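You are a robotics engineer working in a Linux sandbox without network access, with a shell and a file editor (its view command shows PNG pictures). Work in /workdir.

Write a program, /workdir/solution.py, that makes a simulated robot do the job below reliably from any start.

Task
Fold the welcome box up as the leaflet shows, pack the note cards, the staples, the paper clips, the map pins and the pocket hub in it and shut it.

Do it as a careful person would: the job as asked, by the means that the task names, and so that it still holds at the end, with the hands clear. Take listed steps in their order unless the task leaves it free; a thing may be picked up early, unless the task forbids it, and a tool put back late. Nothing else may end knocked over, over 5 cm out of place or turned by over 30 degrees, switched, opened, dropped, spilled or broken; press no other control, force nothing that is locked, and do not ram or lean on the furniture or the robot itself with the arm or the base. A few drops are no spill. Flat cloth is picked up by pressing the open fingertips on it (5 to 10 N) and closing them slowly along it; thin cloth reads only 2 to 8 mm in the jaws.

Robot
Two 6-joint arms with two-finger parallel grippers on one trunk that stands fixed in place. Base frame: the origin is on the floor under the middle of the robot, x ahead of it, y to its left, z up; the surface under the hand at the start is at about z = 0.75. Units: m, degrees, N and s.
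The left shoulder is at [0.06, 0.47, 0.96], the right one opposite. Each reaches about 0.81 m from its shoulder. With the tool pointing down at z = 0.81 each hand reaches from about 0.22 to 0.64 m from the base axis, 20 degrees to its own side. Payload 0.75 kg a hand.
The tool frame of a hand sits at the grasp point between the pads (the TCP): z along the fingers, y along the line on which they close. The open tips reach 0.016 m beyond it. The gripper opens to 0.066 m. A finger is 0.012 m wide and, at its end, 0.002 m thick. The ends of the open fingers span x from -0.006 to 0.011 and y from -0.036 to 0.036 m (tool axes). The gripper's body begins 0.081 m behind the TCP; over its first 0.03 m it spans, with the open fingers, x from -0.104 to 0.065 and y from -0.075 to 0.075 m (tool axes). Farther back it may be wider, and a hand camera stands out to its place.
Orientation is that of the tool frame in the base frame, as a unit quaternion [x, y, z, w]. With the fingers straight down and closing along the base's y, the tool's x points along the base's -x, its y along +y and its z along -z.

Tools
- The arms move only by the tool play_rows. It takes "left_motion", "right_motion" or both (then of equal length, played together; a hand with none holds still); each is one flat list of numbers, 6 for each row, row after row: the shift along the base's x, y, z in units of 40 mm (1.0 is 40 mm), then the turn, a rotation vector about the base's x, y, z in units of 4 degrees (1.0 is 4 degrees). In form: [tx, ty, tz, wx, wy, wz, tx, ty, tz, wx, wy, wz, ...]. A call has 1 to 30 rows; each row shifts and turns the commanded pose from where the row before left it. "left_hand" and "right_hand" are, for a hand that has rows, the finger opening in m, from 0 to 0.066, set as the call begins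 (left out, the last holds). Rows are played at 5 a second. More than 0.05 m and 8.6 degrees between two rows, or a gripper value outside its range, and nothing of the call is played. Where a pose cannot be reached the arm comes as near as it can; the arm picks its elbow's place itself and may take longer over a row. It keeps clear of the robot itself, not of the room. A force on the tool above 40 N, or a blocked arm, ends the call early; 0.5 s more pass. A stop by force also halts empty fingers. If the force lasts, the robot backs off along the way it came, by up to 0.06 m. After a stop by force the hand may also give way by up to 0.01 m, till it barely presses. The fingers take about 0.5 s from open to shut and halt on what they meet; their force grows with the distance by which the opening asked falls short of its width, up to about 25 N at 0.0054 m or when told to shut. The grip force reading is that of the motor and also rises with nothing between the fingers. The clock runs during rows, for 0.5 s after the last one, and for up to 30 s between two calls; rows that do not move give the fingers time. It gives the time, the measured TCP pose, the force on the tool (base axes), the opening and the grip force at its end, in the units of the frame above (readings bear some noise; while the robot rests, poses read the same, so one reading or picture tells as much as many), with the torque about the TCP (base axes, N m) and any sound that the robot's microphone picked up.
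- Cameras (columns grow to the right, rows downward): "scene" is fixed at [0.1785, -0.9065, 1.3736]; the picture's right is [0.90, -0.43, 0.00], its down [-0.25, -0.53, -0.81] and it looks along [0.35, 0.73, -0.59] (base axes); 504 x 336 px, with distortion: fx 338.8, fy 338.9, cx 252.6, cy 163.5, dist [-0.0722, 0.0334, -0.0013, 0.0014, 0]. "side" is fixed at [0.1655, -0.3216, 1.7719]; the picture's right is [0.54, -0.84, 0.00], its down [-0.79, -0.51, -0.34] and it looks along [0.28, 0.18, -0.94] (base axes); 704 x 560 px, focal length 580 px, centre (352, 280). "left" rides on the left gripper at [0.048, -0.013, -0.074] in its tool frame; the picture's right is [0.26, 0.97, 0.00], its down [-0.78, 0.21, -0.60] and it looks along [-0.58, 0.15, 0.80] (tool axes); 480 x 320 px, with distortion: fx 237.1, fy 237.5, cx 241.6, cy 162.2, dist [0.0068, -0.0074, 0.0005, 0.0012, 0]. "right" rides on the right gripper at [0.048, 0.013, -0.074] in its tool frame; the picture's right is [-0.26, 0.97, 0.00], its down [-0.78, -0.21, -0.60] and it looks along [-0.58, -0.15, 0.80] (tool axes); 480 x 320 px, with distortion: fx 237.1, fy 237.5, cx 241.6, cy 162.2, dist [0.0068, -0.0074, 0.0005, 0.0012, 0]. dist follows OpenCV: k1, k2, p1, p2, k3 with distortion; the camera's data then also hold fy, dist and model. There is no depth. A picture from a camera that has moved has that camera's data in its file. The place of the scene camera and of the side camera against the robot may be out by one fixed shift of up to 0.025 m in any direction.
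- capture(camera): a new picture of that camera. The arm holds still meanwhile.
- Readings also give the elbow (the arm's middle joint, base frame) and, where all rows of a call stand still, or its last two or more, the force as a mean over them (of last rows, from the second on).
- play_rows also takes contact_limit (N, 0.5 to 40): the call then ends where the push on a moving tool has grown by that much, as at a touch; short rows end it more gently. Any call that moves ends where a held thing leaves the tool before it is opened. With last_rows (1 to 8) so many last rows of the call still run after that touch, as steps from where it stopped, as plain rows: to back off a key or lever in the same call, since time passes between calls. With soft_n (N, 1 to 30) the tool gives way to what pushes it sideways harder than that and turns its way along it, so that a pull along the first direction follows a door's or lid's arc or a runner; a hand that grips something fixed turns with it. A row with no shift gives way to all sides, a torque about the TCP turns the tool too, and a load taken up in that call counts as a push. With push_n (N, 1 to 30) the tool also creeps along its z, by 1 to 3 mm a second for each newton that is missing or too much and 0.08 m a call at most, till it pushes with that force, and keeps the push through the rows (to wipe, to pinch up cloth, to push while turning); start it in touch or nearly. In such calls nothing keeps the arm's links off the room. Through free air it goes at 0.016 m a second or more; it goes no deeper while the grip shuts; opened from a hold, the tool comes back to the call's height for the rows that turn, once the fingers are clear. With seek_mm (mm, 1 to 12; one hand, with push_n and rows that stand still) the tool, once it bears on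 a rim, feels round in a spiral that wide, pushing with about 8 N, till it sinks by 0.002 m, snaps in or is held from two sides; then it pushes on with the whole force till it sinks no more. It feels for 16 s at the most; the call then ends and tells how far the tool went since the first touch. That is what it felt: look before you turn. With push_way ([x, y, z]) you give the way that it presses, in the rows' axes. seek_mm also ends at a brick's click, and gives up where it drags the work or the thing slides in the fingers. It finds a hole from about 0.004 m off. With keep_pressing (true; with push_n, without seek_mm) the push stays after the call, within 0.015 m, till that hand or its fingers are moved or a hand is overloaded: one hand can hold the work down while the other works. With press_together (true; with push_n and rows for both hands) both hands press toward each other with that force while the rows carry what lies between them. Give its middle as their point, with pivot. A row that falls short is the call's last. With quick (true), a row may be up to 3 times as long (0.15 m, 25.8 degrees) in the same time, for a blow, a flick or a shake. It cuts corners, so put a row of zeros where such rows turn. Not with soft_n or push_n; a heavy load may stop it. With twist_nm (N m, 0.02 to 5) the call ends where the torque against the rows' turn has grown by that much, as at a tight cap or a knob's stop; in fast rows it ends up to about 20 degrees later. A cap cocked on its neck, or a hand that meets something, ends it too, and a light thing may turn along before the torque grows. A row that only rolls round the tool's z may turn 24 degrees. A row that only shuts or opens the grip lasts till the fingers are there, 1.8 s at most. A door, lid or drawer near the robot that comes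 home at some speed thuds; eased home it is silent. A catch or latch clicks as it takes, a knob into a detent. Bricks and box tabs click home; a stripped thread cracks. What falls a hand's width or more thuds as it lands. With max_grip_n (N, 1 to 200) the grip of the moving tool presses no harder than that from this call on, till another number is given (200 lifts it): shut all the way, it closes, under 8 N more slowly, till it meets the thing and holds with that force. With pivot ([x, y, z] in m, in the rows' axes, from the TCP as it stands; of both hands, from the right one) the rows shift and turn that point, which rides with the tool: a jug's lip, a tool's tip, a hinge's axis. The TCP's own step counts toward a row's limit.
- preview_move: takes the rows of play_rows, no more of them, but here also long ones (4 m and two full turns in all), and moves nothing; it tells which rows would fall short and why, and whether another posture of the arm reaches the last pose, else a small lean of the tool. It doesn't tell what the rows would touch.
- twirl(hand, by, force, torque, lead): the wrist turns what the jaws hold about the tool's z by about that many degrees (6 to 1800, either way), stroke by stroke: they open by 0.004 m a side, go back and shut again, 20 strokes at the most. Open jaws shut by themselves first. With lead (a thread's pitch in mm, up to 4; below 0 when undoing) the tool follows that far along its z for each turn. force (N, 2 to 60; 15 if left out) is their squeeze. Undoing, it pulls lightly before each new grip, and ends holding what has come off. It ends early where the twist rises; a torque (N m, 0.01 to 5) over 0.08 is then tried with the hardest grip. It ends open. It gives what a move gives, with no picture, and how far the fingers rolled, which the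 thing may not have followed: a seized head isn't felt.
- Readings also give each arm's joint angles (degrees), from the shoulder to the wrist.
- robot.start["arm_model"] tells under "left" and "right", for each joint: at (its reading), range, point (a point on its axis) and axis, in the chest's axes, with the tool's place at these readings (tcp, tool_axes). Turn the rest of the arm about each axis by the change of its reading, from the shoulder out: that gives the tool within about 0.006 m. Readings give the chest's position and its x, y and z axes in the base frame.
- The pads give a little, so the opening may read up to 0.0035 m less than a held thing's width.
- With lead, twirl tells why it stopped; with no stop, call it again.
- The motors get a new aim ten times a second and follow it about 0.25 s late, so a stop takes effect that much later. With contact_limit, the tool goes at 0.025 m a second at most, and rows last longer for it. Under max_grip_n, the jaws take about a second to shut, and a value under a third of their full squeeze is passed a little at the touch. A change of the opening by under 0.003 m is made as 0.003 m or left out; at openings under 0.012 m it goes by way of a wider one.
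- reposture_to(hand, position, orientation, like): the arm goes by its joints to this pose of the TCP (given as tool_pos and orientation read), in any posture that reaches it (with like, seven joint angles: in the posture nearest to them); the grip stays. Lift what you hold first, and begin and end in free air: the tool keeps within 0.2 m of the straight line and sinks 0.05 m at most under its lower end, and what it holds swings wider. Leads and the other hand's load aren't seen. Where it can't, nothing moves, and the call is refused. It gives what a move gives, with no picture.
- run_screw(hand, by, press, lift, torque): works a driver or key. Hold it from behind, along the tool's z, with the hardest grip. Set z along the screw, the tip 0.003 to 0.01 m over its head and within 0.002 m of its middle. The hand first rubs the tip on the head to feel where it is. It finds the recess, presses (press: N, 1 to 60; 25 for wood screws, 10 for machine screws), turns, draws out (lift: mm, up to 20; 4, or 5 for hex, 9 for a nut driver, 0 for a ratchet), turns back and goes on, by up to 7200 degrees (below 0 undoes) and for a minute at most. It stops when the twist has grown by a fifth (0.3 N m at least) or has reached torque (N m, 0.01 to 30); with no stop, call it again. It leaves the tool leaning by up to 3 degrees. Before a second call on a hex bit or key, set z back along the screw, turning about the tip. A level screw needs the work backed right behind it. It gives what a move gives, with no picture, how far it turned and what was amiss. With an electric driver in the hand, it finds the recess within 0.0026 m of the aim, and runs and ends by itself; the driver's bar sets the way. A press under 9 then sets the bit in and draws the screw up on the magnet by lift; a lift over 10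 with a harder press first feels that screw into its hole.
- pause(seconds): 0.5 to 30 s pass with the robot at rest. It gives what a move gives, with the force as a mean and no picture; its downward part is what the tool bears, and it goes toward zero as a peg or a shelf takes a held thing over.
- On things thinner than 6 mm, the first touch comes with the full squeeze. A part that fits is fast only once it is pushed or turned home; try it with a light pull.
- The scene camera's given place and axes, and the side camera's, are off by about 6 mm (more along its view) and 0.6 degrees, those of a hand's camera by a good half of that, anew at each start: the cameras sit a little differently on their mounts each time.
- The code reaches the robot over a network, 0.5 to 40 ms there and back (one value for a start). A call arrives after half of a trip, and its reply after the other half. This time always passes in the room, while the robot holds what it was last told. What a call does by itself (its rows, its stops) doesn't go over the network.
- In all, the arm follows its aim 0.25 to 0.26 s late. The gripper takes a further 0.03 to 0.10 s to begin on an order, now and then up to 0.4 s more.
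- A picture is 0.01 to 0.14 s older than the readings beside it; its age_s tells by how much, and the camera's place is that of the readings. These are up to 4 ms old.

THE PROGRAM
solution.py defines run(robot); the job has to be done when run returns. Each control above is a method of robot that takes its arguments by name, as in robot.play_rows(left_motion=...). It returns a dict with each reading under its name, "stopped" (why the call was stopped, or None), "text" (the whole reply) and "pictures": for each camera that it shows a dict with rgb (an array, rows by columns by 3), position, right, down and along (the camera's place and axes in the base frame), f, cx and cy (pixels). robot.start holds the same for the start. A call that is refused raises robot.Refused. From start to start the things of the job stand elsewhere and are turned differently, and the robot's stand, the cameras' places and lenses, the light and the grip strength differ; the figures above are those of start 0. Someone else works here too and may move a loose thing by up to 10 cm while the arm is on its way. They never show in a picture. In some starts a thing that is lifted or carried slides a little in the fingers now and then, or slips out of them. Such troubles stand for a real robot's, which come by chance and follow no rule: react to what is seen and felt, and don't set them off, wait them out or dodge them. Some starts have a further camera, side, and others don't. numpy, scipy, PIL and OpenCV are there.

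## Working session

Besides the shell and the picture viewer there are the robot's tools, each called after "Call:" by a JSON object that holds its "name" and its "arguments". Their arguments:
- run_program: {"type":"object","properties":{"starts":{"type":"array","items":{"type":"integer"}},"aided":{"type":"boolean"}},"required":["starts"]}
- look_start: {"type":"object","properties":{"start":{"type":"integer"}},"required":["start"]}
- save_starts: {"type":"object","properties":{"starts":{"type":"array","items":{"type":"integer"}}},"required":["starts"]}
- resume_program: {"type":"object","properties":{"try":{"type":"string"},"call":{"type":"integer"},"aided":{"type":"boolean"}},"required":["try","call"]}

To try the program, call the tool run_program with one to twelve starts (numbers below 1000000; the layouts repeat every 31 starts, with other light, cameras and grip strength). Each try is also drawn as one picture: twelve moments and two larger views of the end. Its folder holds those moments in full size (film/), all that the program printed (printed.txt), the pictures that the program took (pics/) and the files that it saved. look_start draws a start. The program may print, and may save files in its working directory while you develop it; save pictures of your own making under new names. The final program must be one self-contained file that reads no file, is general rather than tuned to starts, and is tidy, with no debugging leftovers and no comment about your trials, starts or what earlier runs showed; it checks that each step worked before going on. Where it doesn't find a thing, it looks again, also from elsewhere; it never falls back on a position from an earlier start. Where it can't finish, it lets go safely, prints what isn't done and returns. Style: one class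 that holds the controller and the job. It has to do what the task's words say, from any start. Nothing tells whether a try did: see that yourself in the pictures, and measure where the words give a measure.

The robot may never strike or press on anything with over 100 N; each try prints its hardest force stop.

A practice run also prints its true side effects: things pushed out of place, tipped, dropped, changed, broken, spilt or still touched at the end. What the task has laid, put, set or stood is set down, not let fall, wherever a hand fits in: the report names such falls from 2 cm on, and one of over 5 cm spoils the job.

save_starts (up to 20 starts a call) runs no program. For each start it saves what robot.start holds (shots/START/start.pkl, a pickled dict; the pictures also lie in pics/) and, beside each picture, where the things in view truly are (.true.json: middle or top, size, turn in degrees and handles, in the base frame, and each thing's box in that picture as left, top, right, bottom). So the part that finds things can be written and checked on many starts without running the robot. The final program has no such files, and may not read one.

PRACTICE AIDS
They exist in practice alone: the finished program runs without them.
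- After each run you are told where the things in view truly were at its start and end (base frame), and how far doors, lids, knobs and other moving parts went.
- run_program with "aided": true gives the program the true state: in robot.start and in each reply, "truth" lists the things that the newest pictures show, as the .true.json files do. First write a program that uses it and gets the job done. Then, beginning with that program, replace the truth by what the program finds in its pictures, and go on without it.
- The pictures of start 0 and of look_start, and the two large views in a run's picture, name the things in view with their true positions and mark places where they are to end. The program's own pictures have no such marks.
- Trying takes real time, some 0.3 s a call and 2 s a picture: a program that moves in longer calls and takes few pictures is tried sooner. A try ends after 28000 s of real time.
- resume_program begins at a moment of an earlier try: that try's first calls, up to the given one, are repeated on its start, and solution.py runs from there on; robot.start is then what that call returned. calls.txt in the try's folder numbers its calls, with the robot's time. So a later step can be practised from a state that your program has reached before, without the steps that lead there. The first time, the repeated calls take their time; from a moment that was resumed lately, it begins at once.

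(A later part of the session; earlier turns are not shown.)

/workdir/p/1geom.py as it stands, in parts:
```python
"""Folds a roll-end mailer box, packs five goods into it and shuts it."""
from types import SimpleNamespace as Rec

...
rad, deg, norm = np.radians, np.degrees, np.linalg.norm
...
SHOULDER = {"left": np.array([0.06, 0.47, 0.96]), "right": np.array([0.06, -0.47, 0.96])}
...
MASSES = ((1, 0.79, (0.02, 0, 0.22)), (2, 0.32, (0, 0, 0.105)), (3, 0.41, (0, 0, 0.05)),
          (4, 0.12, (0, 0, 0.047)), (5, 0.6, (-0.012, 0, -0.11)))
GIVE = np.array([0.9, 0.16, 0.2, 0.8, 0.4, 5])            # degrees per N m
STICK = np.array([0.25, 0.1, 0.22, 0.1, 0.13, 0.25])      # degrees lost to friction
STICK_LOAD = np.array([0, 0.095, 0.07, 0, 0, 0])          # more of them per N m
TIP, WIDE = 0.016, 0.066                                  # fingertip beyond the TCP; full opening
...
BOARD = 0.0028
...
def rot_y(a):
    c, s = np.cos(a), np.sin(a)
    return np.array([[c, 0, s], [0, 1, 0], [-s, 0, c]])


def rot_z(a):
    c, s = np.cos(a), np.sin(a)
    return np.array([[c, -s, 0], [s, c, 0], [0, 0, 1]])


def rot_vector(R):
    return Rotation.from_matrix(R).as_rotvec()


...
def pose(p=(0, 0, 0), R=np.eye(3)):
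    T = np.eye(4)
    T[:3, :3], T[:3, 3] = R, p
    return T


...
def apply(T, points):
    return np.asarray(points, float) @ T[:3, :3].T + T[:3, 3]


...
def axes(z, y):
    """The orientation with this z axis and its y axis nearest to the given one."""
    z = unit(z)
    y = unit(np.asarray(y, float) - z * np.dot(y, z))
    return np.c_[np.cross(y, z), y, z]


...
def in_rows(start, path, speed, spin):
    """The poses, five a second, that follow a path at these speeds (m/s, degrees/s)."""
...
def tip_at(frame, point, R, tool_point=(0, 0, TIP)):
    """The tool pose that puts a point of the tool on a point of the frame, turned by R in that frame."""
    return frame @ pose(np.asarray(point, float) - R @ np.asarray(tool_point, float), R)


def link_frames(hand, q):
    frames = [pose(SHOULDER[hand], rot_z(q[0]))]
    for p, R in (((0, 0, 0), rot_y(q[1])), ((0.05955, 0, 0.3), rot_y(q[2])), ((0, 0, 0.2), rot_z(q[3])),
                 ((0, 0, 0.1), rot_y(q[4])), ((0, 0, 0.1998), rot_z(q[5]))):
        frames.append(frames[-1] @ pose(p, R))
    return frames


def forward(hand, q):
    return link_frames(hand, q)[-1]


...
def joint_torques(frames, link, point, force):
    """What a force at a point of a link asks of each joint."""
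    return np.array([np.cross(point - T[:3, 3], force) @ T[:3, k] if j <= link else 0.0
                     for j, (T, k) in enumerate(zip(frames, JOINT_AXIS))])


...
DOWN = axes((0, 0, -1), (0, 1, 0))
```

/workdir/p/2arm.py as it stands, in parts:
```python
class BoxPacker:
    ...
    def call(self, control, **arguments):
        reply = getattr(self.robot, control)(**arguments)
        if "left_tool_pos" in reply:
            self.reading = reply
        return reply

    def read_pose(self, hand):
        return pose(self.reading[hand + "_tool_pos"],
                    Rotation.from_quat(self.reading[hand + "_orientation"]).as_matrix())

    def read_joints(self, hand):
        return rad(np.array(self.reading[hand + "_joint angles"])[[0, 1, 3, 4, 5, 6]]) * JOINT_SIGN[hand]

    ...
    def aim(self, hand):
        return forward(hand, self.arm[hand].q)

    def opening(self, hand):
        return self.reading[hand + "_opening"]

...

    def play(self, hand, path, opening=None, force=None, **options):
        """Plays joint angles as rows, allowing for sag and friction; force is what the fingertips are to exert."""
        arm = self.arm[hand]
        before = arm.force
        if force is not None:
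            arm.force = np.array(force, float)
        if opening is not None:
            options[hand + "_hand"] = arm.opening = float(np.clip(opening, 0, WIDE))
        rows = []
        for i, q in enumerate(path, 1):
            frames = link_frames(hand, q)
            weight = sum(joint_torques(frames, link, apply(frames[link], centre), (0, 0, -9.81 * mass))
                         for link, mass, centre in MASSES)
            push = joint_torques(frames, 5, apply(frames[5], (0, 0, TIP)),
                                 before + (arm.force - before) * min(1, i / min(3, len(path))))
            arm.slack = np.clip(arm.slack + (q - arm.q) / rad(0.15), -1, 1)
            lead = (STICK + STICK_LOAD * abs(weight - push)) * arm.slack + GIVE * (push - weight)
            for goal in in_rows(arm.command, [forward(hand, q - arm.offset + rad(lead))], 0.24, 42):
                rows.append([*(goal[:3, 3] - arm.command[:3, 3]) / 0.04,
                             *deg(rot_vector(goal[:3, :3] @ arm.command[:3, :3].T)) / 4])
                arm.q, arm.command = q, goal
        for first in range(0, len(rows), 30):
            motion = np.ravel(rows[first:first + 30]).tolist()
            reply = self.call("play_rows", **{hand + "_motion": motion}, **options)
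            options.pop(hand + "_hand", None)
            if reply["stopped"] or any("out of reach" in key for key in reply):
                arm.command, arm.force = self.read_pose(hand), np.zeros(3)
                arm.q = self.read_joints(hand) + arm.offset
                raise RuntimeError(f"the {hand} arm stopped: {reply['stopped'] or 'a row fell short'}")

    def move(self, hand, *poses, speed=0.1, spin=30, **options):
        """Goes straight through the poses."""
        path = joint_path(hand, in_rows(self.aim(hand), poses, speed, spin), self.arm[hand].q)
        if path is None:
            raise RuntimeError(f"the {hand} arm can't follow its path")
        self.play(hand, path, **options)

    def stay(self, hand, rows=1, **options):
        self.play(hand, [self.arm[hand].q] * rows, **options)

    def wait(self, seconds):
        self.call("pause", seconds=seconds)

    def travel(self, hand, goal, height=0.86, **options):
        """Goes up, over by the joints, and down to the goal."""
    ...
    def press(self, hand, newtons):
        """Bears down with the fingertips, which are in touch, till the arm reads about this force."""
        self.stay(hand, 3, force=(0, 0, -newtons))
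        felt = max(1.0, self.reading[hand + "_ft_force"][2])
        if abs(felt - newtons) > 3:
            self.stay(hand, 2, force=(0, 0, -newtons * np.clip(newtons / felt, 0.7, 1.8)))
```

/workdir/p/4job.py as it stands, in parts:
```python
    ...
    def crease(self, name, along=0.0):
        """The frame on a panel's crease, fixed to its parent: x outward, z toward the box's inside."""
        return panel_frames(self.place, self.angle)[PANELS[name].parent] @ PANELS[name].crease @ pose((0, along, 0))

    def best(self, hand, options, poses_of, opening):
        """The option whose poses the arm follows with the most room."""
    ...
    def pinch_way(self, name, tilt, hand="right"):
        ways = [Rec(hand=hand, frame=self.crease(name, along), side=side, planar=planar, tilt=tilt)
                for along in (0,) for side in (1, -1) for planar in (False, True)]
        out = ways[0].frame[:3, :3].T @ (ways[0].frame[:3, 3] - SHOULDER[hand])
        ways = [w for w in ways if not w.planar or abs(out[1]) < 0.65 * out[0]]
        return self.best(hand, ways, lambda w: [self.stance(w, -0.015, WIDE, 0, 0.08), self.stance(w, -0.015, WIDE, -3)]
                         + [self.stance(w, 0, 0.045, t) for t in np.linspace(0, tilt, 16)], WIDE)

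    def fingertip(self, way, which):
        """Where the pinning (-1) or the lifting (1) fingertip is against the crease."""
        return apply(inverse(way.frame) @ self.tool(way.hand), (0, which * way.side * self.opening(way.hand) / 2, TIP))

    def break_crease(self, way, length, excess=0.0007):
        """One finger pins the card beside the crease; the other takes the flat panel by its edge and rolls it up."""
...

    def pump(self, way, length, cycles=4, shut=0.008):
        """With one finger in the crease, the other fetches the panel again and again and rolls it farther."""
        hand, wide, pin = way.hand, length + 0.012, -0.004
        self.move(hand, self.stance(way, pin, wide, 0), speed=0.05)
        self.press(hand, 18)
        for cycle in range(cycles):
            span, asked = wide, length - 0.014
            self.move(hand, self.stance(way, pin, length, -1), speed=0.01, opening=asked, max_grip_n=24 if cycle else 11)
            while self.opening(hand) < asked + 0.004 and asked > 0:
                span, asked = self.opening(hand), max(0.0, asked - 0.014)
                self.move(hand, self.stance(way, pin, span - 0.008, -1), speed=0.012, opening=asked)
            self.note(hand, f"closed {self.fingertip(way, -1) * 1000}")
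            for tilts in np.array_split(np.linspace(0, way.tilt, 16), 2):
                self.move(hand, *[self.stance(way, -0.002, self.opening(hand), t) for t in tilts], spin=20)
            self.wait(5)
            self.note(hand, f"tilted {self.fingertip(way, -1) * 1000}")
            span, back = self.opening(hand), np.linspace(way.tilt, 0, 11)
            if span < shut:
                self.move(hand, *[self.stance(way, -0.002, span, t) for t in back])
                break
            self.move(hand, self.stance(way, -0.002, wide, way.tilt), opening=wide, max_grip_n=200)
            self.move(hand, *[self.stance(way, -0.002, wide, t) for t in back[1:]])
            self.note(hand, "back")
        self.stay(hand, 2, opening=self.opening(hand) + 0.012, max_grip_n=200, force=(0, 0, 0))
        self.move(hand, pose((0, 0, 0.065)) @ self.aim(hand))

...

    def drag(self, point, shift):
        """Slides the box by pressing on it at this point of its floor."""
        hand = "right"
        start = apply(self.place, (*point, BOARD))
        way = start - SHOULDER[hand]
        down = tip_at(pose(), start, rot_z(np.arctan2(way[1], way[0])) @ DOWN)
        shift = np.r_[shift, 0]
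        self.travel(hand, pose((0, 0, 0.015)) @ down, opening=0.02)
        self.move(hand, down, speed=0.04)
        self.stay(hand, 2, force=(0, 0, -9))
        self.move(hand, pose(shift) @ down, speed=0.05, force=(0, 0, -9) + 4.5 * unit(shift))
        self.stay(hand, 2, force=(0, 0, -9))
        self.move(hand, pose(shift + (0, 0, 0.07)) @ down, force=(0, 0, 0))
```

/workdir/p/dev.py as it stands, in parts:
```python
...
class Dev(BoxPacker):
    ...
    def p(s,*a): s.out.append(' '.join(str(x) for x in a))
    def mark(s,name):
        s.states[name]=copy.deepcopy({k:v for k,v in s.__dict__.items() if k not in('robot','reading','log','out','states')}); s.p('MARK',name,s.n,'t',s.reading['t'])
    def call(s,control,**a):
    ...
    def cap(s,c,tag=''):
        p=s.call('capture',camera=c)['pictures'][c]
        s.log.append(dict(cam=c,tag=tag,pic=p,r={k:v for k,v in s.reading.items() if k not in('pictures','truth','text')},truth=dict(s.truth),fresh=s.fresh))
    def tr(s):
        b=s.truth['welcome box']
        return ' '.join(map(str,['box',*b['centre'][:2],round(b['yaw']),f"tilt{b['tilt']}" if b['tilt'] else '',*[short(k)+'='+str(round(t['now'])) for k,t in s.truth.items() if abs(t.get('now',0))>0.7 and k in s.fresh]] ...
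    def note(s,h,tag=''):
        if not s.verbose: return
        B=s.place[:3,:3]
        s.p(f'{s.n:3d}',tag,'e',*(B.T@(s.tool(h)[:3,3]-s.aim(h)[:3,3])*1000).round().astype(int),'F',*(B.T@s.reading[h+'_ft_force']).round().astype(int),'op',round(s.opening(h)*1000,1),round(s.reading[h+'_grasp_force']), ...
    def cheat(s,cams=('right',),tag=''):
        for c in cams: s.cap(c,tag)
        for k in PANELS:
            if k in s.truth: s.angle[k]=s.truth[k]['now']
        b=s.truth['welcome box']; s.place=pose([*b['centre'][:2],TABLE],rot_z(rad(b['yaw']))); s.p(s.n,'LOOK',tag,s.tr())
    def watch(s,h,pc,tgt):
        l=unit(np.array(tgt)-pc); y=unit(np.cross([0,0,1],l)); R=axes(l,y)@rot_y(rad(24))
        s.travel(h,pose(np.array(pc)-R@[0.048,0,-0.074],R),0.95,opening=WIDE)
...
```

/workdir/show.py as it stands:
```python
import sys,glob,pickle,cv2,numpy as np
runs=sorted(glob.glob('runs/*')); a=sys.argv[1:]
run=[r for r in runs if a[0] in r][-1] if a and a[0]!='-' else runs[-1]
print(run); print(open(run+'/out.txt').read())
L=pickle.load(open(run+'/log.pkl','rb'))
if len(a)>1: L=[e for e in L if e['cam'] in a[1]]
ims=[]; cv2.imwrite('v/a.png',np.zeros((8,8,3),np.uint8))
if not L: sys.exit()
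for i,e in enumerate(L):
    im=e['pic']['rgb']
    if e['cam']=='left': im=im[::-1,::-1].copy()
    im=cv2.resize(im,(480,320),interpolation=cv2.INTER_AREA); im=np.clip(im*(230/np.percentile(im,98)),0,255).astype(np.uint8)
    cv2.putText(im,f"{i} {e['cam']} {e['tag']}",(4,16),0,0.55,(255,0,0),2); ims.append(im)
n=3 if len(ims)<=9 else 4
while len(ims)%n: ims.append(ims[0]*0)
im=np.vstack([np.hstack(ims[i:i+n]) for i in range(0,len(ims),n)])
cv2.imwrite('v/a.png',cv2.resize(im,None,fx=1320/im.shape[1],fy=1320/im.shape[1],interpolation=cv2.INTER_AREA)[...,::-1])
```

```bash
cd /workdir && python3 show.py
```

```text
runs/025_start29
right side 1 False
 20 broken e 3 -1 0 F 2 2 20 op 59.5 9 box 0.419 -0.202 161  rs=30
True
 27 closed [-3.8734  0.4668  1.5308] e 1 1 0 F 1 3 15 op 50.0 10 box 0.419 -0.202 161  rs=11
 30 tilted [-1.2294  0.6744  2.7602] e 1 1 1 F 4 3 14 op 44.2 10 box 0.42 -0.202 161  rs=56
 32 back e 0 0 0 F -1 -2 13 op 59.2 0 box 0.421 -0.202 161  rs=28
 33 closed [ 5.4816 -0.3955  2.4723] e 5 0 1 F 5 4 17 op 38.1 16 box 0.416 -0.199 162  rs=29
 36 tilted [ 3.0389 -0.551   4.1294] e 4 0 2 F 6 5 18 op 36.0 9 box 0.416 -0.199 162  rs=78
 38 back e 2 -2 0 F 0 -4 12 op 59.8 0 box 0.418 -0.199 162  rs=43
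 42 closed [ 6.666  -2.1101  1.4107] e 13 -2 0 F 7 3 17 op 2.0 20 box 0.412 -0.197 162  rs=88
 45 tilted [ 0.4646 -3.0671  1.9711] e 4 -3 2 F 2 -2 19 op 7.8 18 box 0.417 -0.198 162  rs=121
49 LOOK  box 0.421 -0.202 161  rs=71
 53 roll e 2 3 -6 F 2 3 1 op 20.1 0 box 0.424 -0.202 162  rs=64
 54 rolled e 2 3 -6 F 1 3 1 op 20.1 0 box 0.424 -0.202 162  rs=64
 55 rolled 150 e 2 3 -6 F 2 3 1 op 20.1 0 box 0.424 -0.202 162  rs=64
57 LOOK  box 0.424 -0.202 162  rs=64
MARK right side 57 t 112.4
left side -1 False
 67 broken e 0 2 1 F -8 -5 21 op 58.1 9 box 0.422 -0.203 161  rs=64 ls=29
True
 74 closed [-2.2412  0.6769  1.5686] e -1 -1 0 F -3 -2 14 op 45.9 1 box 0.42 -0.202 161  ls=10
 77 tilted [-2.883   1.0928  2.9522] e 1 -1 1 F 2 0 18 op 44.5 9 box 0.42 -0.203 161  rs=64 ls=56
 79 back e 1 -1 0 F 3 2 13 op 59.5 0 box 0.42 -0.203 161  ls=28
 81 closed [6.2887 1.6384 7.2418] e -10 -1 6 F -8 -6 14 op 29.2 17 box 0.422 -0.204 161  ls=38
 84 tilted [ 0.0135  3.5737 11.2219] e -1 -3 9 F 6 5 25 op 26.5 18 box 0.424 -0.204 161  rs=64 ls=87
 86 back e 2 -3 1 F 2 1 14 op 59.5 0 box 0.42 -0.204 162  ls=49
88 STOP stopped in row 5 (right hand): the held thing left the tool; the commanded pose is now the measured one
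88 NOTE stopped in row 5 (right hand) : the held thing left the tool; the commanded pose is now the measured one
  ~~~^^^
  File "solution.py", line 533, in job
    d.pump(way,L); d.cheat()
    ~~~~~~^^^^^^^
  File "solution.py", line 425, in pump
    self.move(hand, self.stance(way, pin, span - 0.008, -1), speed=0.012, opening=asked)
    ~~~~~~~~~^^^^^^^^^^^^^^^^^^^^^^^^^^^^^^^^^^^^^^^^^^^^^^^^^^^^^^^^^^^^^^^^^^^^^^^^^^^
  File "solution.py", line 312, in move
    self.play(hand, path, **options)
    ~~~~~~~~~^^^^^^^^^^^^^^^^^^^^^^^
  File "solution.py", line 305, in play
    raise RuntimeError(f"the {hand} arm stopped: {reply['stopped'] or 'a row fell short'}")
RuntimeError: the right arm stopped: stopped in row 5 (right hand): the held thing left the tool; the commanded pose is now the measured one

real 168 calls 88
```

```bash
cd /workdir
python3 - <<'E'
s=open('p/2arm.py').read()
a=s.index('    def play('); b=s.index('    def move(')
s=s[:a]+'''    def play(self, hand, path, opening=None, force=None, **options):
        """Plays joint angles as rows, allowing for sag and friction; force is what the fingertips are to exert."""
        arm = self.arm[hand]
        before = arm.force
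        if force is not None:
            arm.force = np.array(force, float)
        if opening is not None:
            options[hand + "_hand"] = arm.opening = float(np.clip(opening, 0, WIDE))
        rows, source = [], []
        for i, q in enumerate(path):
            frames = link_frames(hand, q)
            weight = sum(joint_torques(frames, link, apply(frames[link], centre), (0, 0, -9.81 * mass))
                         for link, mass, centre in MASSES)
            push = joint_torques(frames, 5, apply(frames[5], (0, 0, TIP)),
                                 before + (arm.force - before) * min(1, (i + 1) / min(3, len(path))))
            arm.slack = np.clip(arm.slack + (q - arm.q) / rad(0.15), -1, 1)
            lead = (STICK + STICK_LOAD * abs(weight - push)) * arm.slack + GIVE * (push - weight)
            for goal in in_rows(arm.command, [forward(hand, q - arm.offset + rad(lead))], 0.24, 42):
                rows.append([*(goal[:3, 3] - arm.command[:3, 3]) / 0.04,
                             *deg(rot_vector(goal[:3, :3] @ arm.command[:3, :3].T)) / 4])
                source.append(i)
                arm.q, arm.command = q, goal
        for first in range(0, len(rows), 30):
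            motion = np.ravel(rows[first:first + 30]).tolist()
            reply = self.call("play_rows", **{hand + "_motion": motion}, **options)
            options.pop(hand + "_hand", None)
            if reply["stopped"] or any("out of reach" in key for key in reply):
                arm.command, arm.q = self.read_pose(hand), self.read_joints(hand) + arm.offset
                if "left the tool" in str(reply["stopped"]):
                    row = first + int(re.search(r"row (\\d+)", reply["stopped"])[1]) - 1
                    return self.play(hand, path[source[row]:], **options)
                arm.force = np.zeros(3)
                raise RuntimeError(f"the {hand} arm stopped: {reply['stopped'] or 'a row fell short'}")

'''+s[b:]
open('p/2arm.py','w').write(s)
s=open('p/1geom.py').read()
s=s.replace('from types import','import re\nfrom types import'); open('p/1geom.py','w').write(s)
s=open('p/4job.py').read()
a=s.index('    def pump('); b=s.index('    def drag(')
s=s[:a]+'''    def pump(self, way, length, name):
        """With one finger in the crease, the other fetches the panel and rolls it farther."""
        hand, wide = way.hand, length + 0.012
        span = length * np.cos(rad(self.angle[name])) + 0.002
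        self.move(hand, self.stance(way, -0.004, span + 0.008, 0), speed=0.05, opening=span + 0.008)
        if not self.arm[hand].force.any():
            self.press(hand, 18)
        self.move(hand, self.stance(way, -0.004, span, -1), speed=0.004, opening=span - 0.018, max_grip_n=11)
        self.note(hand, f"closed {self.fingertip(way, -1) * 1000}")
        for tilts in np.array_split(np.linspace(0, way.tilt, 16), 2):
            self.move(hand, *[self.stance(way, -0.002, self.opening(hand), t) for t in tilts], spin=20)
        self.wait(5)
        self.note(hand, f"tilted {self.fingertip(way, -1) * 1000}")
        self.move(hand, self.stance(way, -0.002, wide, way.tilt), opening=wide, max_grip_n=200)
        self.move(hand, *[self.stance(way, -0.002, wide, t) for t in np.linspace(way.tilt, 0, 11)[1:]])
        self.note(hand, "back")

    def fork(self, way, length, name, lean):
        """Takes the panel by its faces and bends it well past upright."""
        hand, angle, reach = way.hand, self.angle[name], length - 0.034

        def held(tilt, at=None, off=0.0):
            at = rad(90 + tilt if at is None else at)
            T = self.stance(way, reach * np.cos(at), 0, tilt, reach * np.sin(at) - BOARD / 2)
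            return T @ pose((0, way.side * off, 0))

        wide = 0.034 * np.sin(rad(90 - lean - angle)) + 0.018
        self.move(hand, pose((0, 0, 0.004)) @ held(-lean, angle, wide / 2 - 0.008), speed=0.04, force=(0, 0, 0), opening=wide)
        self.move(hand, held(-lean), speed=0.03, opening=0)
        self.stay(hand, 2)
        self.note(hand, "forked")
        self.move(hand, *[held(t) for t in np.linspace(-lean, way.tilt, 16)])
        self.wait(8)
        self.note(hand, "bent")
        self.angle[name] = self.keep * (88 + way.tilt)
        self.move(hand, *[held(t) for t in np.linspace(way.tilt, self.angle[name] - 88, 12)])
        self.note(hand, "back")
        self.stay(hand, opening=0.02)
        self.move(hand, self.aim(hand) @ pose((0, 0, -0.05)))

    def roll(self, name, length, goal, hand="right"):
        """Sets the shut fingertips on a standing panel's edge and takes it round and down to this angle."""
        frame, angle = self.crease(name), self.angle[name]

        def stance(side, a, z=0.0):
            corner = rot_y(-rad(a)) @ (length, 0, -BOARD / 2 * np.clip((a - 90) / 10, -1, 1))
            return tip_at(frame, corner + (0, 0, z), axes((0, 0, -1), (0, side, 0)))

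        side = self.best(hand, (1, -1), lambda s: [stance(s, angle), stance(s, goal)], 0)
        self.travel(hand, stance(side, angle, 0.012), 0.82, opening=0.02, max_grip_n=200)
        self.move(hand, stance(side, angle), speed=0.04)
        self.cap('left'); self.note(hand, "touch")
        self.move(hand, stance(side, 88), speed=0.01, force=frame[:3, :3] @ (-2, 0, -13))
        self.cap('left'); self.note(hand, "pressed")
        arc = [stance(side, a) for a in np.linspace(95, goal, 9)]
        self.move(hand, *arc[:3], speed=0.03, force=(0, 0, -13))
        self.note(hand, "roll")
        self.move(hand, *arc[3:], speed=0.03, force=(0, 0, -10))
        self.cap('left'); self.note(hand, "rolled")
        self.wait(8)
        self.note(hand, f"rolled {goal}")
        self.move(hand, *[stance(side, a, 0.002) for a in np.linspace(goal, goal * self.keep, 5)],
                  stance(side, goal * self.keep, 0.03), speed=0.06, force=(0, 0, 0))

'''+s[b:]
open('p/4job.py','w').write(s)
E
cat > p/x.py <<'E'
STATE=('018_start29','dragged')
def job(d):
    d.watch('left',np.array([0.33,0.1,0.88]),np.array([0.36,-0.22,0.77]))
    for name,L,goal in(('lid flap',.0387,172),('right side',.0475,150),('left side',.0475,150)):
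        way=d.pinch_way(name,45); d.p(name,way.side,way.planar)
        ok=d.break_crease(way,L); d.cap('right'); d.p(ok)
        for i in range(2): d.angle[name]=d.truth[name]['now']; d.pump(way,L,name)
        d.angle[name]=d.truth[name]['now']; d.fork(way,L,name,12); d.cheat()
        d.roll(name,L,goal); d.cheat(); d.mark(name)
E
./mk
```

```text
(no output)
```

Call:
{"name": "resume_program", "arguments": {"try": "018_start29", "call": 10, "aided": true}}

```text
start 29: the program ran to its end; ended at 84 s after 32 calls; force stops 1, the hardest at 40 N; side effects: kit box flap is still touched; picture: runs/026_start29/film.png
truly, at the start (base frame, m): welcome box middle [0.407, -0.18, 0.751], turned 160.0 degrees; note cards middle [0.367, 0.118, 0.763], turned 119.0 degrees; welcome box inside top [0.406, -0.181, 0.753], turned 160.0 degrees; staples middle [0.456, 0.13, 0.762], turned -156.0 degrees; paper clips middle [0.426, 0.189, 0.764], turned -151.0 degrees; map pins middle [0.545, 0.169, 0.764], turned -158.0 degrees; pocket hub middle [0.514, 0.229, 0.762], turned -152.0 degrees; welcome box right front ear middle [0.326, -0.036, 0.751], turned to -0.0 degrees (shut 90.0, open 0.0); welcome box right side middle [0.289, -0.137, 0.751], turned to 0.0 degrees (shut 90.0, open 0.0); welcome box right back ear middle [0.253, -0.235, 0.751], turned to 0.0 degrees (shut 90.0, open 0.0); welcome box front wall middle [0.443, -0.08, 0.751], turned to -0.0 degrees (shut 90.0, open 0.0); goods tray middle [0.455, 0.161, 0.754], turned 116.0 degrees; welcome box wall top middle [0.452, -0.055, 0.751], turned to -0.0 degrees (shut 90.0, open 0.0); welcome box inner wall middle [0.462, -0.029, 0.751], turned to -0.0 degrees (shut 90.0,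 open 0.0); welcome box back wall middle [0.37, -0.279, 0.751], turned to -0.0 degrees (shut 90.0, open 0.0); welcome box right lid wing middle [0.226, -0.337, 0.751], turned to 0.0 degrees (shut 90.0, open 0.0)
truly, at the end (base frame, m): welcome box middle [0.419, -0.208, 0.752], turned 161.0 degrees; note cards middle [0.367, 0.118, 0.763], turned 119.0 degrees; welcome box inside top [0.418, -0.21, 0.753], turned 161.0 degrees; staples middle [0.456, 0.13, 0.762], turned -156.0 degrees; paper clips middle [0.426, 0.189, 0.764], turned -151.0 degrees; map pins middle [0.545, 0.169, 0.764], turned -158.0 degrees; pocket hub middle [0.514, 0.229, 0.762], turned -152.0 degrees; welcome box lid flap middle [0.323, -0.488, 0.769], turned to 47.4 degrees (shut 90.0, open 0.0); welcome box lid middle [0.352, -0.403, 0.753], turned to 0.7 degrees (shut 90.0, open 0.0); welcome box right front ear middle [0.335, -0.066, 0.752], turned to 0.0 degrees (shut 90.0, open 0.0); welcome box right lid wing middle [0.242, -0.369, 0.753], turned to 0.2 degrees (shut 90.0, open 0.0); welcome box left lid wing middle [0.46, -0.444, 0.753], turned to 0.1 degrees (shut 90.0, open 0.0); welcome box inner wall middle [0.471, -0.057, 0.752], turned to 0.0 degrees (shut 90.0, open 0.0); welcome box back wall middle [0.384, -0.308, 0.752], turned to 0.4 degrees (shut 90.0, open 0.0); welcome box wall top middle [0.462, -0.082, 0.751], turned to 0.0 degrees (shut 90.0, open 0.0); welcome box front wall middle [0.453, -0.108, 0.752], turned to -0.0 degrees (shut 90.0, open 0.0)
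truly, parts that move: welcome box right front ear turns from 90 (shut) to 0 (open) degrees: -0 at the start, -0 to -0 on the way, 0 at the end; welcome box right side turns from 90 (shut) to 0 (open) degrees: 0 at the start, 0 to 0 on the way, 0 at the end; welcome box right back ear turns from 90 (shut) to 0 (open) degrees: 0 at the start, 0 to 0 on the way, 0 at the end; welcome box front wall turns from 90 (shut) to 0 (open) degrees: -0 at the start, -0 to -0 on the way, -0 at the end; welcome box wall top turns from 90 (shut) to 0 (open) degrees: -0 at the start, -0 to -0 on the way, 0 at the end; welcome box inner wall turns from 90 (shut) to 0 (open) degrees: -0 at the start, -0 to -0 on the way, 0 at the end; welcome box back wall turns from 90 (shut) to 0 (open) degrees: -0 at the start, -0.1 to 0.4 on the way, 0.4 at the end; welcome box right lid wing turns from 90 (shut) to 0 (open) degrees: 0 at the start, 0 to 0.2 on the way, 0.2 at the end
```

```bash
cd /workdir && python3 show.py - left
```

```text
runs/026_start29
lid flap -1 False
 21 broken e 0 4 0 F 1 3 17 op 54.4 8 box 0.42 -0.205 161  lf=33
True
 28 closed [-2.1317  0.2056  1.783 ] e 0 2 0 F 0 3 16 op 39.4 9 box 0.42 -0.205 161  lf=12
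 31 tilted [-1.2201 -0.0066  2.6926] e 0 1 1 F 0 3 14 op 36.0 9 box 0.42 -0.205 161  lf=58
 33 back e -1 0 0 F -2 -1 13 op 50.0 0 box 0.42 -0.205 161  lf=29
 35 closed [-0.5377  0.7703  1.7233] e -1 2 0 F 1 5 15 op 33.3 9 box 0.419 -0.206 161  lf=29
 38 tilted [-0.9583  0.3918  3.1363] e 0 1 1 F 1 3 16 op 29.9 9 box 0.419 -0.206 161  lf=78
 40 back e 0 1 0 F -1 2 14 op 50.7 0 box 0.419 -0.206 161  lf=44
42 STOP stopped in row 2 (right hand): the force on the tool passed its limit at 40 N (the readings are from after the stop); the commanded pose is now the measured one
42 NOTE stopped in row 2 (right hand) : the force on the tool passed its limit at 40 N (the readings are from after the stop); the commanded pose is now the measured one
['now']; d.fork(way,L,name,12); d.cheat()
                                        ~~~~~~^^^^^^^^^^^^^^^
  File "solution.py", line 448, in fork
    self.move(hand, held(-lean), speed=0.03, opening=0)
    ~~~~~~~~~^^^^^^^^^^^^^^^^^^^^^^^^^^^^^^^^^^^^^^^^^^
  File "solution.py", line 317, in move
    self.play(hand, path, **options)
    ~~~~~~~~~^^^^^^^^^^^^^^^^^^^^^^^
  File "solution.py", line 310, in play
    raise RuntimeError(f"the {hand} arm stopped: {reply['stopped'] or 'a row fell short'}")
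RuntimeError: the right arm stopped: stopped in row 2 (right hand): the force on the tool passed its limit at 40 N (the readings are from after the stop); the commanded pose is now the measured one

real 63 calls 42
```

```bash
cd /workdir && python3 - <<'E'
s=open('p/4job.py').read()
a=s.index('        hand, angle, reach = way.hand'); b=s.index('        self.note(hand, "forked")')
s=s[:a]+'''        hand, angle = way.hand, self.angle[name]
        skew = rad(90 - lean - angle)
        depth = min(0.028, (length - 0.006) * np.cos(skew))

        def held(tilt, at=None):
            """The lifting finger has the panel's edge at this depth, the other one's tip is on its face."""
            at = rad(90 + tilt if at is None else at)
            T = self.stance(way, length * np.cos(at), 0, tilt, length * np.sin(at) - BOARD / 2)
            return T @ pose((0, -way.side * depth * np.tan(rad(90 + tilt) - at) / 2, depth))

        gap = depth * np.tan(skew)
        self.move(hand, held(-lean, angle), speed=0.04, force=(0, 0, 0), opening=gap + 0.016)
        self.stay(hand, 3, opening=0, max_grip_n=16)
        self.move(hand, *[held(-lean, 90 - lean - deg(np.arctan(g / depth))) for g in np.arange(gap, 0, -0.003)], held(-lean))
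        self.note(hand, "closed")
        self.stay(hand, 2, opening=0, max_grip_n=200)
'''+s[b:]
open('p/4job.py','w').write(s)
E
./mk
```

```text
(no output)
```

Call:
{"name": "resume_program", "arguments": {"try": "018_start29", "call": 10, "aided": true}}

```text
start 29: the program ran to its end; ended at 343 s after 152 calls; force stops 0; side effects: none; picture: runs/027_start29/film.png
truly, at the start (base frame, m): welcome box middle [0.407, -0.18, 0.751], turned 160.0 degrees; note cards middle [0.367, 0.118, 0.763], turned 119.0 degrees; welcome box inside top [0.406, -0.181, 0.753], turned 160.0 degrees; staples middle [0.456, 0.13, 0.762], turned -156.0 degrees; paper clips middle [0.426, 0.189, 0.764], turned -151.0 degrees; map pins middle [0.545, 0.169, 0.764], turned -158.0 degrees; pocket hub middle [0.514, 0.229, 0.762], turned -152.0 degrees; welcome box right front ear middle [0.326, -0.036, 0.751], turned to -0.0 degrees (shut 90.0, open 0.0); welcome box right side middle [0.289, -0.137, 0.751], turned to 0.0 degrees (shut 90.0, open 0.0); welcome box right back ear middle [0.253, -0.235, 0.751], turned to 0.0 degrees (shut 90.0, open 0.0); welcome box front wall middle [0.443, -0.08, 0.751], turned to -0.0 degrees (shut 90.0, open 0.0); goods tray middle [0.455, 0.161, 0.754], turned 116.0 degrees; welcome box wall top middle [0.452, -0.055, 0.751], turned to -0.0 degrees (shut 90.0, open 0.0); welcome box inner wall middle [0.462, -0.029, 0.751], turned to -0.0 degrees (shut 90.0, open 0.0); welcome box back wall middle [0.37, -0.279, 0.751], turned to -0.0 degrees (shut 90.0, open 0.0); welcome box right lid wing middle [0.226, -0.337, 0.751], turned to 0.0 degrees (shut 90.0, open 0.0)
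truly, at the end (base frame, m): welcome box middle [0.413, -0.217, 0.752], turned 161.0 degrees; note cards middle [0.367, 0.118, 0.763], turned 119.0 degrees; welcome box inside top [0.412, -0.219, 0.753], turned 161.0 degrees; staples middle [0.456, 0.13, 0.762], turned -156.0 degrees; paper clips middle [0.426, 0.189, 0.764], turned -151.0 degrees; map pins middle [0.545, 0.169, 0.764], turned -158.0 degrees; pocket hub middle [0.514, 0.229, 0.762], turned -152.0 degrees; welcome box left side middle [0.51, -0.25, 0.776], turned to 86.9 degrees (shut 90.0, open 0.0); welcome box left back ear middle [0.481, -0.351, 0.775], turned to -10.0 degrees (shut 90.0, open 0.0); welcome box left front ear middle [0.549, -0.15, 0.775], turned to -9.8 degrees (shut 90.0, open 0.0); welcome box right front ear middle [0.344, -0.081, 0.775], turned to -12.6 degrees (shut 90.0, open 0.0); welcome box back wall middle [0.379, -0.317, 0.752], turned to -0.0 degrees (shut 90.0, open 0.0); welcome box front wall middle [0.447, -0.117, 0.752], turned to 0.2 degrees (shut 90.0, open 0.0); welcome box inner wall middle [0.464, -0.065, 0.752], turned to -0.0 degrees (shut 90.0, open 0.0); welcome box wall top middle [0.455, -0.091, 0.752], turned to -0.0 degrees (shut 90.0, open 0.0); welcome box right side middle [0.316, -0.184, 0.776], turned to 87.7 degrees (shut 90.0, open 0.0)
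truly, parts that move: welcome box right front ear turns from 90 (shut) to 0 (open) degrees: -0 at the start, -28.6 to -0 on the way, -12.6 at the end; welcome box right side turns from 90 (shut) to 0 (open) degrees: 0 at the start, 0 to 148.4 on the way, 87.7 at the end; welcome box right back ear turns from 90 (shut) to 0 (open) degrees: 0 at the start, -29.1 to 0 on the way, -13 at the end; welcome box front wall turns from 90 (shut) to 0 (open) degrees: -0 at the start, -0 to 0.8 on the way, 0.2 at the end; welcome box wall top turns from 90 (shut) to 0 (open) degrees: -0 at the start, -0 to -0 on the way, -0 at the end; welcome box inner wall turns from 90 (shut) to 0 (open) degrees: -0 at the start, -0 to -0 on the way, -0 at the end; welcome box back wall turns from 90 (shut) to 0 (open) degrees: -0 at the start, -1.1 to 0.7 on the way, -0 at the end; welcome box right lid wing turns from 90 (shut) to 0 (open) degrees: 0 at the start, 0 to 0.6 on the way, 0.6 at the end
```

```bash
cd /workdir && python3 show.py - left
```

```text
runs/027_start29
lid flap -1 False
 21 broken e -1 4 1 F 1 4 18 op 55.4 9 box 0.42 -0.205 161  lf=34
True
 29 closed [-3.184   0.0715  1.4931] e 0 1 0 F 0 2 19 op 40.5 9 box 0.42 -0.205 161  lf=13
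 32 tilted [-0.9373  0.1785  2.6907] e 0 1 1 F 2 2 17 op 36.0 9 box 0.42 -0.205 161  lf=59
 34 back e -1 0 1 F -2 0 10 op 50.0 0 box 0.42 -0.205 161  lf=29
 36 closed [1.7687 0.2229 1.4578] e 0 4 0 F 2 7 20 op 32.6 9 box 0.419 -0.207 161  lf=30
 39 tilted [ 0.1593 -0.0098  2.8089] e 0 2 1 F 1 4 17 op 29.9 8 box 0.419 -0.207 161  lf=79
 41 back e 0 2 0 F -1 2 12 op 50.7 0 box 0.419 -0.207 161  lf=44
 44 closed e 1 1 -1 F 1 0 -3 op 2.0 17 box 0.418 -0.209 161  l=2 lf=74
 45 forked e 0 1 -1 F 0 0 -2 op 2.0 33 box 0.418 -0.209 161  l=2 lf=74
 47 bent e -1 1 2 F 2 3 6 op 2.4 32 box 0.422 -0.201 161  l=2 lf=126
 48 back e 0 0 -1 F -2 -2 -1 op 1.7 33 box 0.417 -0.207 161  l=2 lf=79
51 LOOK  box 0.417 -0.208 161  lf=74
 54 touch e 0 0 1 F 2 1 12 op 20.1 1 box 0.417 -0.208 161  lf=74
 56 pressed e 0 -1 1 F 2 2 17 op 20.1 1 box 0.417 -0.208 161  lf=87
 57 roll e 0 -3 2 F 3 -1 14 op 20.1 0 box 0.417 -0.208 161  lf=113
 59 rolled e 1 1 0 F 3 3 15 op 20.1 0 box 0.416 -0.213 161  lf=172
 60 rolled 172 e 1 1 0 F 4 2 13 op 20.1 0 box 0.416 -0.213 161  lf=172
62 LOOK  box 0.417 -0.213 161  lf=103
MARK lid flap 62 t 129.6
right side 1 False
 71 broken e 4 1 0 F 4 5 21 op 58.1 9 box 0.415 -0.212 161  rs=29
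True
 79 closed [-3.8733 -0.9497  1.8437] e 0 -1 0 F 0 -1 25 op 48.3 9 box 0.417 -0.211 161  rs=11
 82 tilted [-2.1647 -0.8128  2.5722] e -1 -1 0 F 2 1 21 op 44.5 9 box 0.417 -0.211 161  rs=56
 84 back e 0 -1 0 F -1 -3 16 op 59.5 0 box 0.417 -0.211 161  rs=29
 86 closed [ 0.0602 -1.0423  1.4617] e 2 -1 0 F 4 4 23 op 40.1 9 box 0.415 -0.21 162  rs=29
 89 tilted [-0.2239 -1.0493  2.7111] e 1 -1 1 F 2 2 22 op 37.4 10 box 0.415 -0.21 162  rs=76
 91 back e 0 -2 0 F -1 -5 14 op 59.5 0 box 0.416 -0.21 162  rs=42
 94 closed e 1 0 -1 F 1 1 -3 op 2.4 17 box 0.412 -0.214 161 tilt1 rs=75 bw=-1
 95 forked e 0 -2 0 F 0 -2 -2 op 2.0 33 box 0.413 -0.213 161 tilt2 rs=75
 97 bent e 1 1 -2 F 3 2 2 op 1.7 33 box 0.418 -0.215 162 tilt1 rs=133 ls=1
 98 back e 0 0 -2 F -1 -4 -3 op 1.7 33 box 0.412 -0.214 161 tilt1 rs=79
101 LOOK  box 0.413 -0.214 161  rs=78
104 touch e 0 0 0 F 0 0 9 op 19.7 0 box 0.413 -0.214 161  rs=78
106 pressed e 1 0 0 F 2 0 10 op 19.4 0 box 0.413 -0.214 161  rs=85
107 roll e 0 0 2 F 0 1 11 op 19.7 0 box 0.413 -0.214 161  rs=105
109 rolled e 2 0 7 F 6 9 22 op 19.7 0 box 0.411 -0.215 161  rfe=-6 rs=141 rbe=-6 ls=1
110 rolled 150 e -1 1 2 F 1 3 12 op 19.7 0 box 0.411 -0.214 161  rfe=-29 rs=148 rbe=-29 ls=1
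112 LOOK  box 0.411 -0.214 161  rfe=-13 rs=88 rbe=-13
MARK right side 112 t 235.3
left side -1 False
122 broken e 0 3 0 F -5 -4 20 op 59.2 8 box 0.409 -0.215 160  rfe=-13 ls=29
True
129 closed [-1.2483 -1.1881  1.7206] e -1 1 0 F -1 0 13 op 45.2 9 box 0.408 -0.214 160  rfe=-13 ls=11
132 tilted [-2.4103 -0.5104  2.9784] e 1 1 1 F 3 1 20 op 44.5 10 box 0.408 -0.215 161  rfe=-13 rs=88 ls=57
134 back e 0 1 0 F 3 2 14 op 59.5 0 box 0.409 -0.215 161  rfe=-13 ls=28
136 closed [ 0.0771 -0.885   2.1259] e -2 1 1 F -2 -1 11 op 39.8 9 box 0.41 -0.215 160  rfe=-13 ls=28
139 tilted [-1.1131  0.2871  3.2901] e 0 0 1 F 1 1 17 op 37.7 10 box 0.41 -0.215 160  rfe=-13 rs=88 ls=76
141 back e 0 -1 0 F 1 1 14 op 59.5 0 box 0.41 -0.215 160  rfe=-13 ls=42
144 closed e -2 1 -1 F -6 -4 -1 op 2.0 17 box 0.415 -0.217 161 tilt2 rfe=-13 ls=74
145 forked e -2 1 -1 F -5 -3 -1 op 2.0 33 box 0.414 -0.217 161 tilt2 rfe=-13 rs=88 ls=74
147 bent e 0 1 -2 F -1 0 1 op 2.0 34 box 0.405 -0.212 160 tilt1 rfe=-13 rs=88 ls=133
148 back e 0 2 -3 F 5 3 1 op 1.7 34 box 0.412 -0.218 161 tilt2 rfe=-13 rs=88 fw=1 bw=-1 ls=79
151 LOOK  box 0.412 -0.217 161  rfe=-13 ls=78
154 touch e -2 1 1 F -1 0 3 op 19.7 0 box 0.412 -0.217 161  rfe=-13 ls=77
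156 pressed e -2 1 1 F -4 -1 10 op 19.7 0 box 0.412 -0.217 161  rfe=-13 rs=88 ls=85
157 roll e -2 1 2 F 0 -1 13 op 20.1 0 box 0.412 -0.217 161  rfe=-13 rs=88 ls=104
159 rolled e -5 0 7 F -1 1 18 op 20.1 2 box 0.414 -0.217 161  rfe=-13 rs=88 ls=140 lbe=-5 lfe=-5
160 rolled 150 e -1 0 3 F 2 1 12 op 20.1 1 box 0.414 -0.217 161  rfe=-13 rs=88 ls=147 lbe=-25 lfe=-24
162 LOOK  box 0.413 -0.217 161  rfe=-13 rs=88 ls=87 lbe=-10 lfe=-10
MARK left side 162 t 342.8
real 353 calls 162
```

```bash
cd /workdir
cat >> p/4job.py <<'E'

    def leaning(self, hand, point, tilt, roll=0):
        """The fingertips on a point, the tool leaning back toward its shoulder."""
        out = point - SHOULDER[hand]
        return tip_at(pose(), point, rot_z(np.arctan2(out[1], out[0])) @ rot_y(-rad(tilt)) @ DOWN @ rot_z(rad(roll)))

    def hold_down(self, hand, point, tilt=35):
        down = self.leaning(hand, apply(self.place, (*point, BOARD + 0.0055 * np.sin(rad(tilt)))), tilt)
        self.travel(hand, pose((0, 0, 0.02)) @ down, 0.84, opening=0.02, max_grip_n=200)
        self.move(hand, down, speed=0.04)
        self.press(hand, 14)

    def let_go(self, hand, height=0.08):
        self.move(hand, pose((0, 0, height)) @ self.aim(hand), force=(0, 0, 0))

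    def turn_ear(self, name, goal, hand="right"):
        frame, angle = self.crease(name), self.angle[name]
        up = np.sign(frame[2, 1])

        def held(side, a, z=0.0):
            return tip_at(frame @ pose(R=rot_y(-rad(a))), (0.038, up * (0.002 + z), 0), axes((0, -up, 0), (0, 0, side)))

        side = self.best(hand, (1, -1), lambda s: [held(s, a) for a in np.linspace(angle, goal, 8)], 0)
        self.travel(hand, held(side, angle, 0.035), 0.83, opening=0.022, max_grip_n=200)
        self.move(hand, held(side, angle), speed=0.06)
        self.stay(hand, opening=0, max_grip_n=200)
        self.note(hand, name)
        self.move(hand, *[held(side, a) for a in np.linspace(angle, goal, 21)], spin=41)
        self.wait(8)
        self.note(hand, "turned")
        self.move(hand, *[held(side, a) for a in np.linspace(goal, self.keep * goal, 9)[1:]], spin=41)
        self.stay(hand, opening=0.018)
        self.move(hand, held(side, self.keep * goal, 0.04))
E
cat > p/x.py <<'E'
STATE=('027_start29','left side')
def job(d):
    d.hold_down('left',(0,-0.17)); d.note('left','hold')
    for name in ('left back ear','right back ear','right front ear','left front ear'):
        d.turn_ear(name,152); d.cheat(('right',))
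    d.let_go('left'); d.watch('left',np.array([0.27,0.06,0.88]),np.array([0.44,-0.13,0.77])); d.cheat(('left',)); d.mark('ears')
    name='inner wall'; L=.0471
    way=d.pinch_way('wall top',45); L=.054; d.p(name,way.side,way.planar)
    ok=d.break_crease(way,L); d.cap('left'); d.p(ok)
    for i in range(2): d.angle['wall top']=d.truth[name]['now']+d.truth['wall top']['now']; d.pump(way,L,'wall top')
    d.angle['wall top']=d.truth[name]['now']+d.truth['wall top']['now']; d.fork(way,L,'wall top',12); d.cheat(('left','right')); d.mark('top')
E
./mk
```

```text
(no output)
```

Call:
{"name": "resume_program", "arguments": {"try": "027_start29", "call": 162, "aided": true}}

```text
start 29: the program ran to its end; ended at 414 s after 25 calls; force stops 0; side effects: kit box inner is still touched; picture: runs/028_start29/film.png
truly, at the start (base frame, m): welcome box middle [0.407, -0.18, 0.751], turned 160.0 degrees; note cards middle [0.367, 0.118, 0.763], turned 119.0 degrees; welcome box inside top [0.406, -0.181, 0.753], turned 160.0 degrees; staples middle [0.456, 0.13, 0.762], turned -156.0 degrees; paper clips middle [0.426, 0.189, 0.764], turned -151.0 degrees; map pins middle [0.545, 0.169, 0.764], turned -158.0 degrees; pocket hub middle [0.514, 0.229, 0.762], turned -152.0 degrees; welcome box right front ear middle [0.326, -0.036, 0.751], turned to -0.0 degrees (shut 90.0, open 0.0); welcome box right side middle [0.289, -0.137, 0.751], turned to 0.0 degrees (shut 90.0, open 0.0); welcome box right back ear middle [0.253, -0.235, 0.751], turned to 0.0 degrees (shut 90.0, open 0.0); welcome box front wall middle [0.443, -0.08, 0.751], turned to -0.0 degrees (shut 90.0, open 0.0); goods tray middle [0.455, 0.161, 0.754], turned 116.0 degrees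; welcome box wall top middle [0.452, -0.055, 0.751], turned to -0.0 degrees (shut 90.0, open 0.0); welcome box inner wall middle [0.462, -0.029, 0.751], turned to -0.0 degrees (shut 90.0, open 0.0); welcome box back wall middle [0.37, -0.279, 0.751], turned to -0.0 degrees (shut 90.0, open 0.0); welcome box right lid wing middle [0.226, -0.337, 0.751], turned to 0.0 degrees (shut 90.0, open 0.0)
truly, at the end (base frame, m): welcome box middle [0.415, -0.217, 0.752], turned 161.0 degrees; note cards middle [0.367, 0.118, 0.763], turned 119.0 degrees; welcome box inside top [0.415, -0.219, 0.753], turned 161.0 degrees; staples middle [0.456, 0.13, 0.762], turned -156.0 degrees; paper clips middle [0.426, 0.189, 0.764], turned -151.0 degrees; map pins middle [0.545, 0.169, 0.764], turned -158.0 degrees; pocket hub middle [0.514, 0.229, 0.762], turned -152.0 degrees; welcome box inner wall middle [0.468, -0.066, 0.751], turned to 0.1 degrees (shut 90.0, open 0.0); welcome box wall top middle [0.459, -0.092, 0.751], turned to -0.0 degrees (shut 90.0, open 0.0); welcome box right front ear middle [0.347, -0.081, 0.775], turned to -12.6 degrees (shut 90.0, open 0.0); welcome box front wall middle [0.45, -0.118, 0.752], turned to -0.1 degrees (shut 90.0, open 0.0); welcome box right side middle [0.318, -0.184, 0.776], turned to 87.2 degrees (shut 90.0, open 0.0); welcome box left front ear middle [0.552, -0.152, 0.775], turned to -9.8 degrees (shut 90.0, open 0.0); welcome box right back ear middle [0.318, -0.267, 0.777], turned to 89.7 degrees (shut 90.0, open 0.0); welcome box left side middle [0.513, -0.251, 0.776], turned to 86.6 degrees (shut 90.0, open 0.0); goods tray middle [0.455, 0.161, 0.754], turned 116.0 degrees
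truly, parts that move: welcome box right front ear turns from 90 (shut) to 0 (open) degrees: -0 at the start, -28.6 to -0 on the way, -12.6 at the end; welcome box right side turns from 90 (shut) to 0 (open) degrees: 0 at the start, 0 to 148.4 on the way, 87.2 at the end; welcome box right back ear turns from 90 (shut) to 0 (open) degrees: 0 at the start, -29.1 to 151.4 on the way, 89.7 at the end; welcome box front wall turns from 90 (shut) to 0 (open) degrees: -0 at the start, -1.3 to 0.8 on the way, -0.1 at the end; welcome box wall top turns from 90 (shut) to 0 (open) degrees: -0 at the start, -0.1 to 0.4 on the way, -0 at the end; welcome box inner wall turns from 90 (shut) to 0 (open) degrees: -0 at the start, -0 to 0.9 on the way, 0.1 at the end; welcome box back wall turns from 90 (shut) to 0 (open) degrees: -0 at the start, -1.1 to 0.7 on the way, 0 at the end; welcome box right lid wing turns from 90 (shut) to 0 (open) degrees: 0 at the start, 0 to 0.7 on the way, 0.7 at the end
```

```bash
cd /workdir && python3 show.py
```

```text
runs/028_start29
167 hold e -2 1 1 F 0 -1 15 op 20.4 0 box 0.414 -0.219 161  rfe=-13 rs=88 ls=87 lbe=-10 lfe=-10
170 left back ear e 0 3 -3 F -1 1 2 op 2.0 33 box 0.413 -0.219 161  rfe=-13 ls=87 lbe=-9 lfe=-10
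172 turned e 1 0 -2 F 2 2 1 op 1.7 33 box 0.413 -0.219 161  rfe=-13 ls=87 lbe=151 lfe=-10
176 LOOK  box 0.413 -0.219 161  rfe=-13 ls=87 lbe=90 lfe=-10
179 right back ear e 0 1 -3 F 1 0 8 op 1.7 33 box 0.413 -0.219 161  rfe=-13 rs=88 rbe=-12 lfe=-10
182 turned e -1 -2 -2 F 0 0 1 op 1.7 33 box 0.413 -0.219 161  rfe=-13 rs=87 rbe=151 fw=-1 iw=1 lbe=90 lfe=-10
186 LOOK  box 0.413 -0.219 161  rfe=-13 rs=87 rbe=90 lbe=90 lfe=-10
187 NOTE right hand out of reach, approached as far as the arm can : row 20 (row 20: the arm would meet the other arm; short by 0.009 m and 5.0 degrees)
187 NOTE the left wrist leant on something, up to 18 N : 
 line 583, in run
    try: job(d)
         ~~~^^^
  File "solution.py", line 591, in job
    d.turn_ear(name,152); d.cheat(('right',))
    ~~~~~~~~~~^^^^^^^^^^
  File "solution.py", line 525, in turn_ear
    self.travel(hand, held(side, angle, 0.035), 0.83, opening=0.022, max_grip_n=200)
    ~~~~~~~~~~~^^^^^^^^^^^^^^^^^^^^^^^^^^^^^^^^^^^^^^^^^^^^^^^^^^^^^^^^^^^^^^^^^^^^^
  File "solution.py", line 343, in travel
    self.play(hand, up + over + down, **options)
    ~~~~~~~~~^^^^^^^^^^^^^^^^^^^^^^^^^^^^^^^^^^^
  File "solution.py", line 310, in play
    raise RuntimeError(f"the {hand} arm stopped: {reply['stopped'] or 'a row fell short'}")
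RuntimeError: the right arm stopped: a row fell short

real 86 calls 187
```

```bash
cd /workdir && python3 - <<'E'
s=open('p/dev.py').read()
s=s.replace("s.p(s.n,'LOOK',tag,s.tr())","s.p(s.n,'LOOK',tag,s.tr()); s.mark(s.n)")
s=s.replace("; s.p('MARK',name,s.n,'t',s.reading['t'])","\n        if isinstance(name,str): s.p('MARK',name,s.n,'t',s.reading['t'])")
open('p/dev.py','w').write(s)
s=open('p/x.py').read()
s=s.replace("    d.hold_down('left',(0,-0.17)); d.note('left','hold')\n","").replace("d.let_go('left'); ","").replace("[0.27,0.06,0.88]","[0.3,0.13,0.88]")
open('p/x.py','w').write(s)
E
./mk
```

```text
(no output)
```

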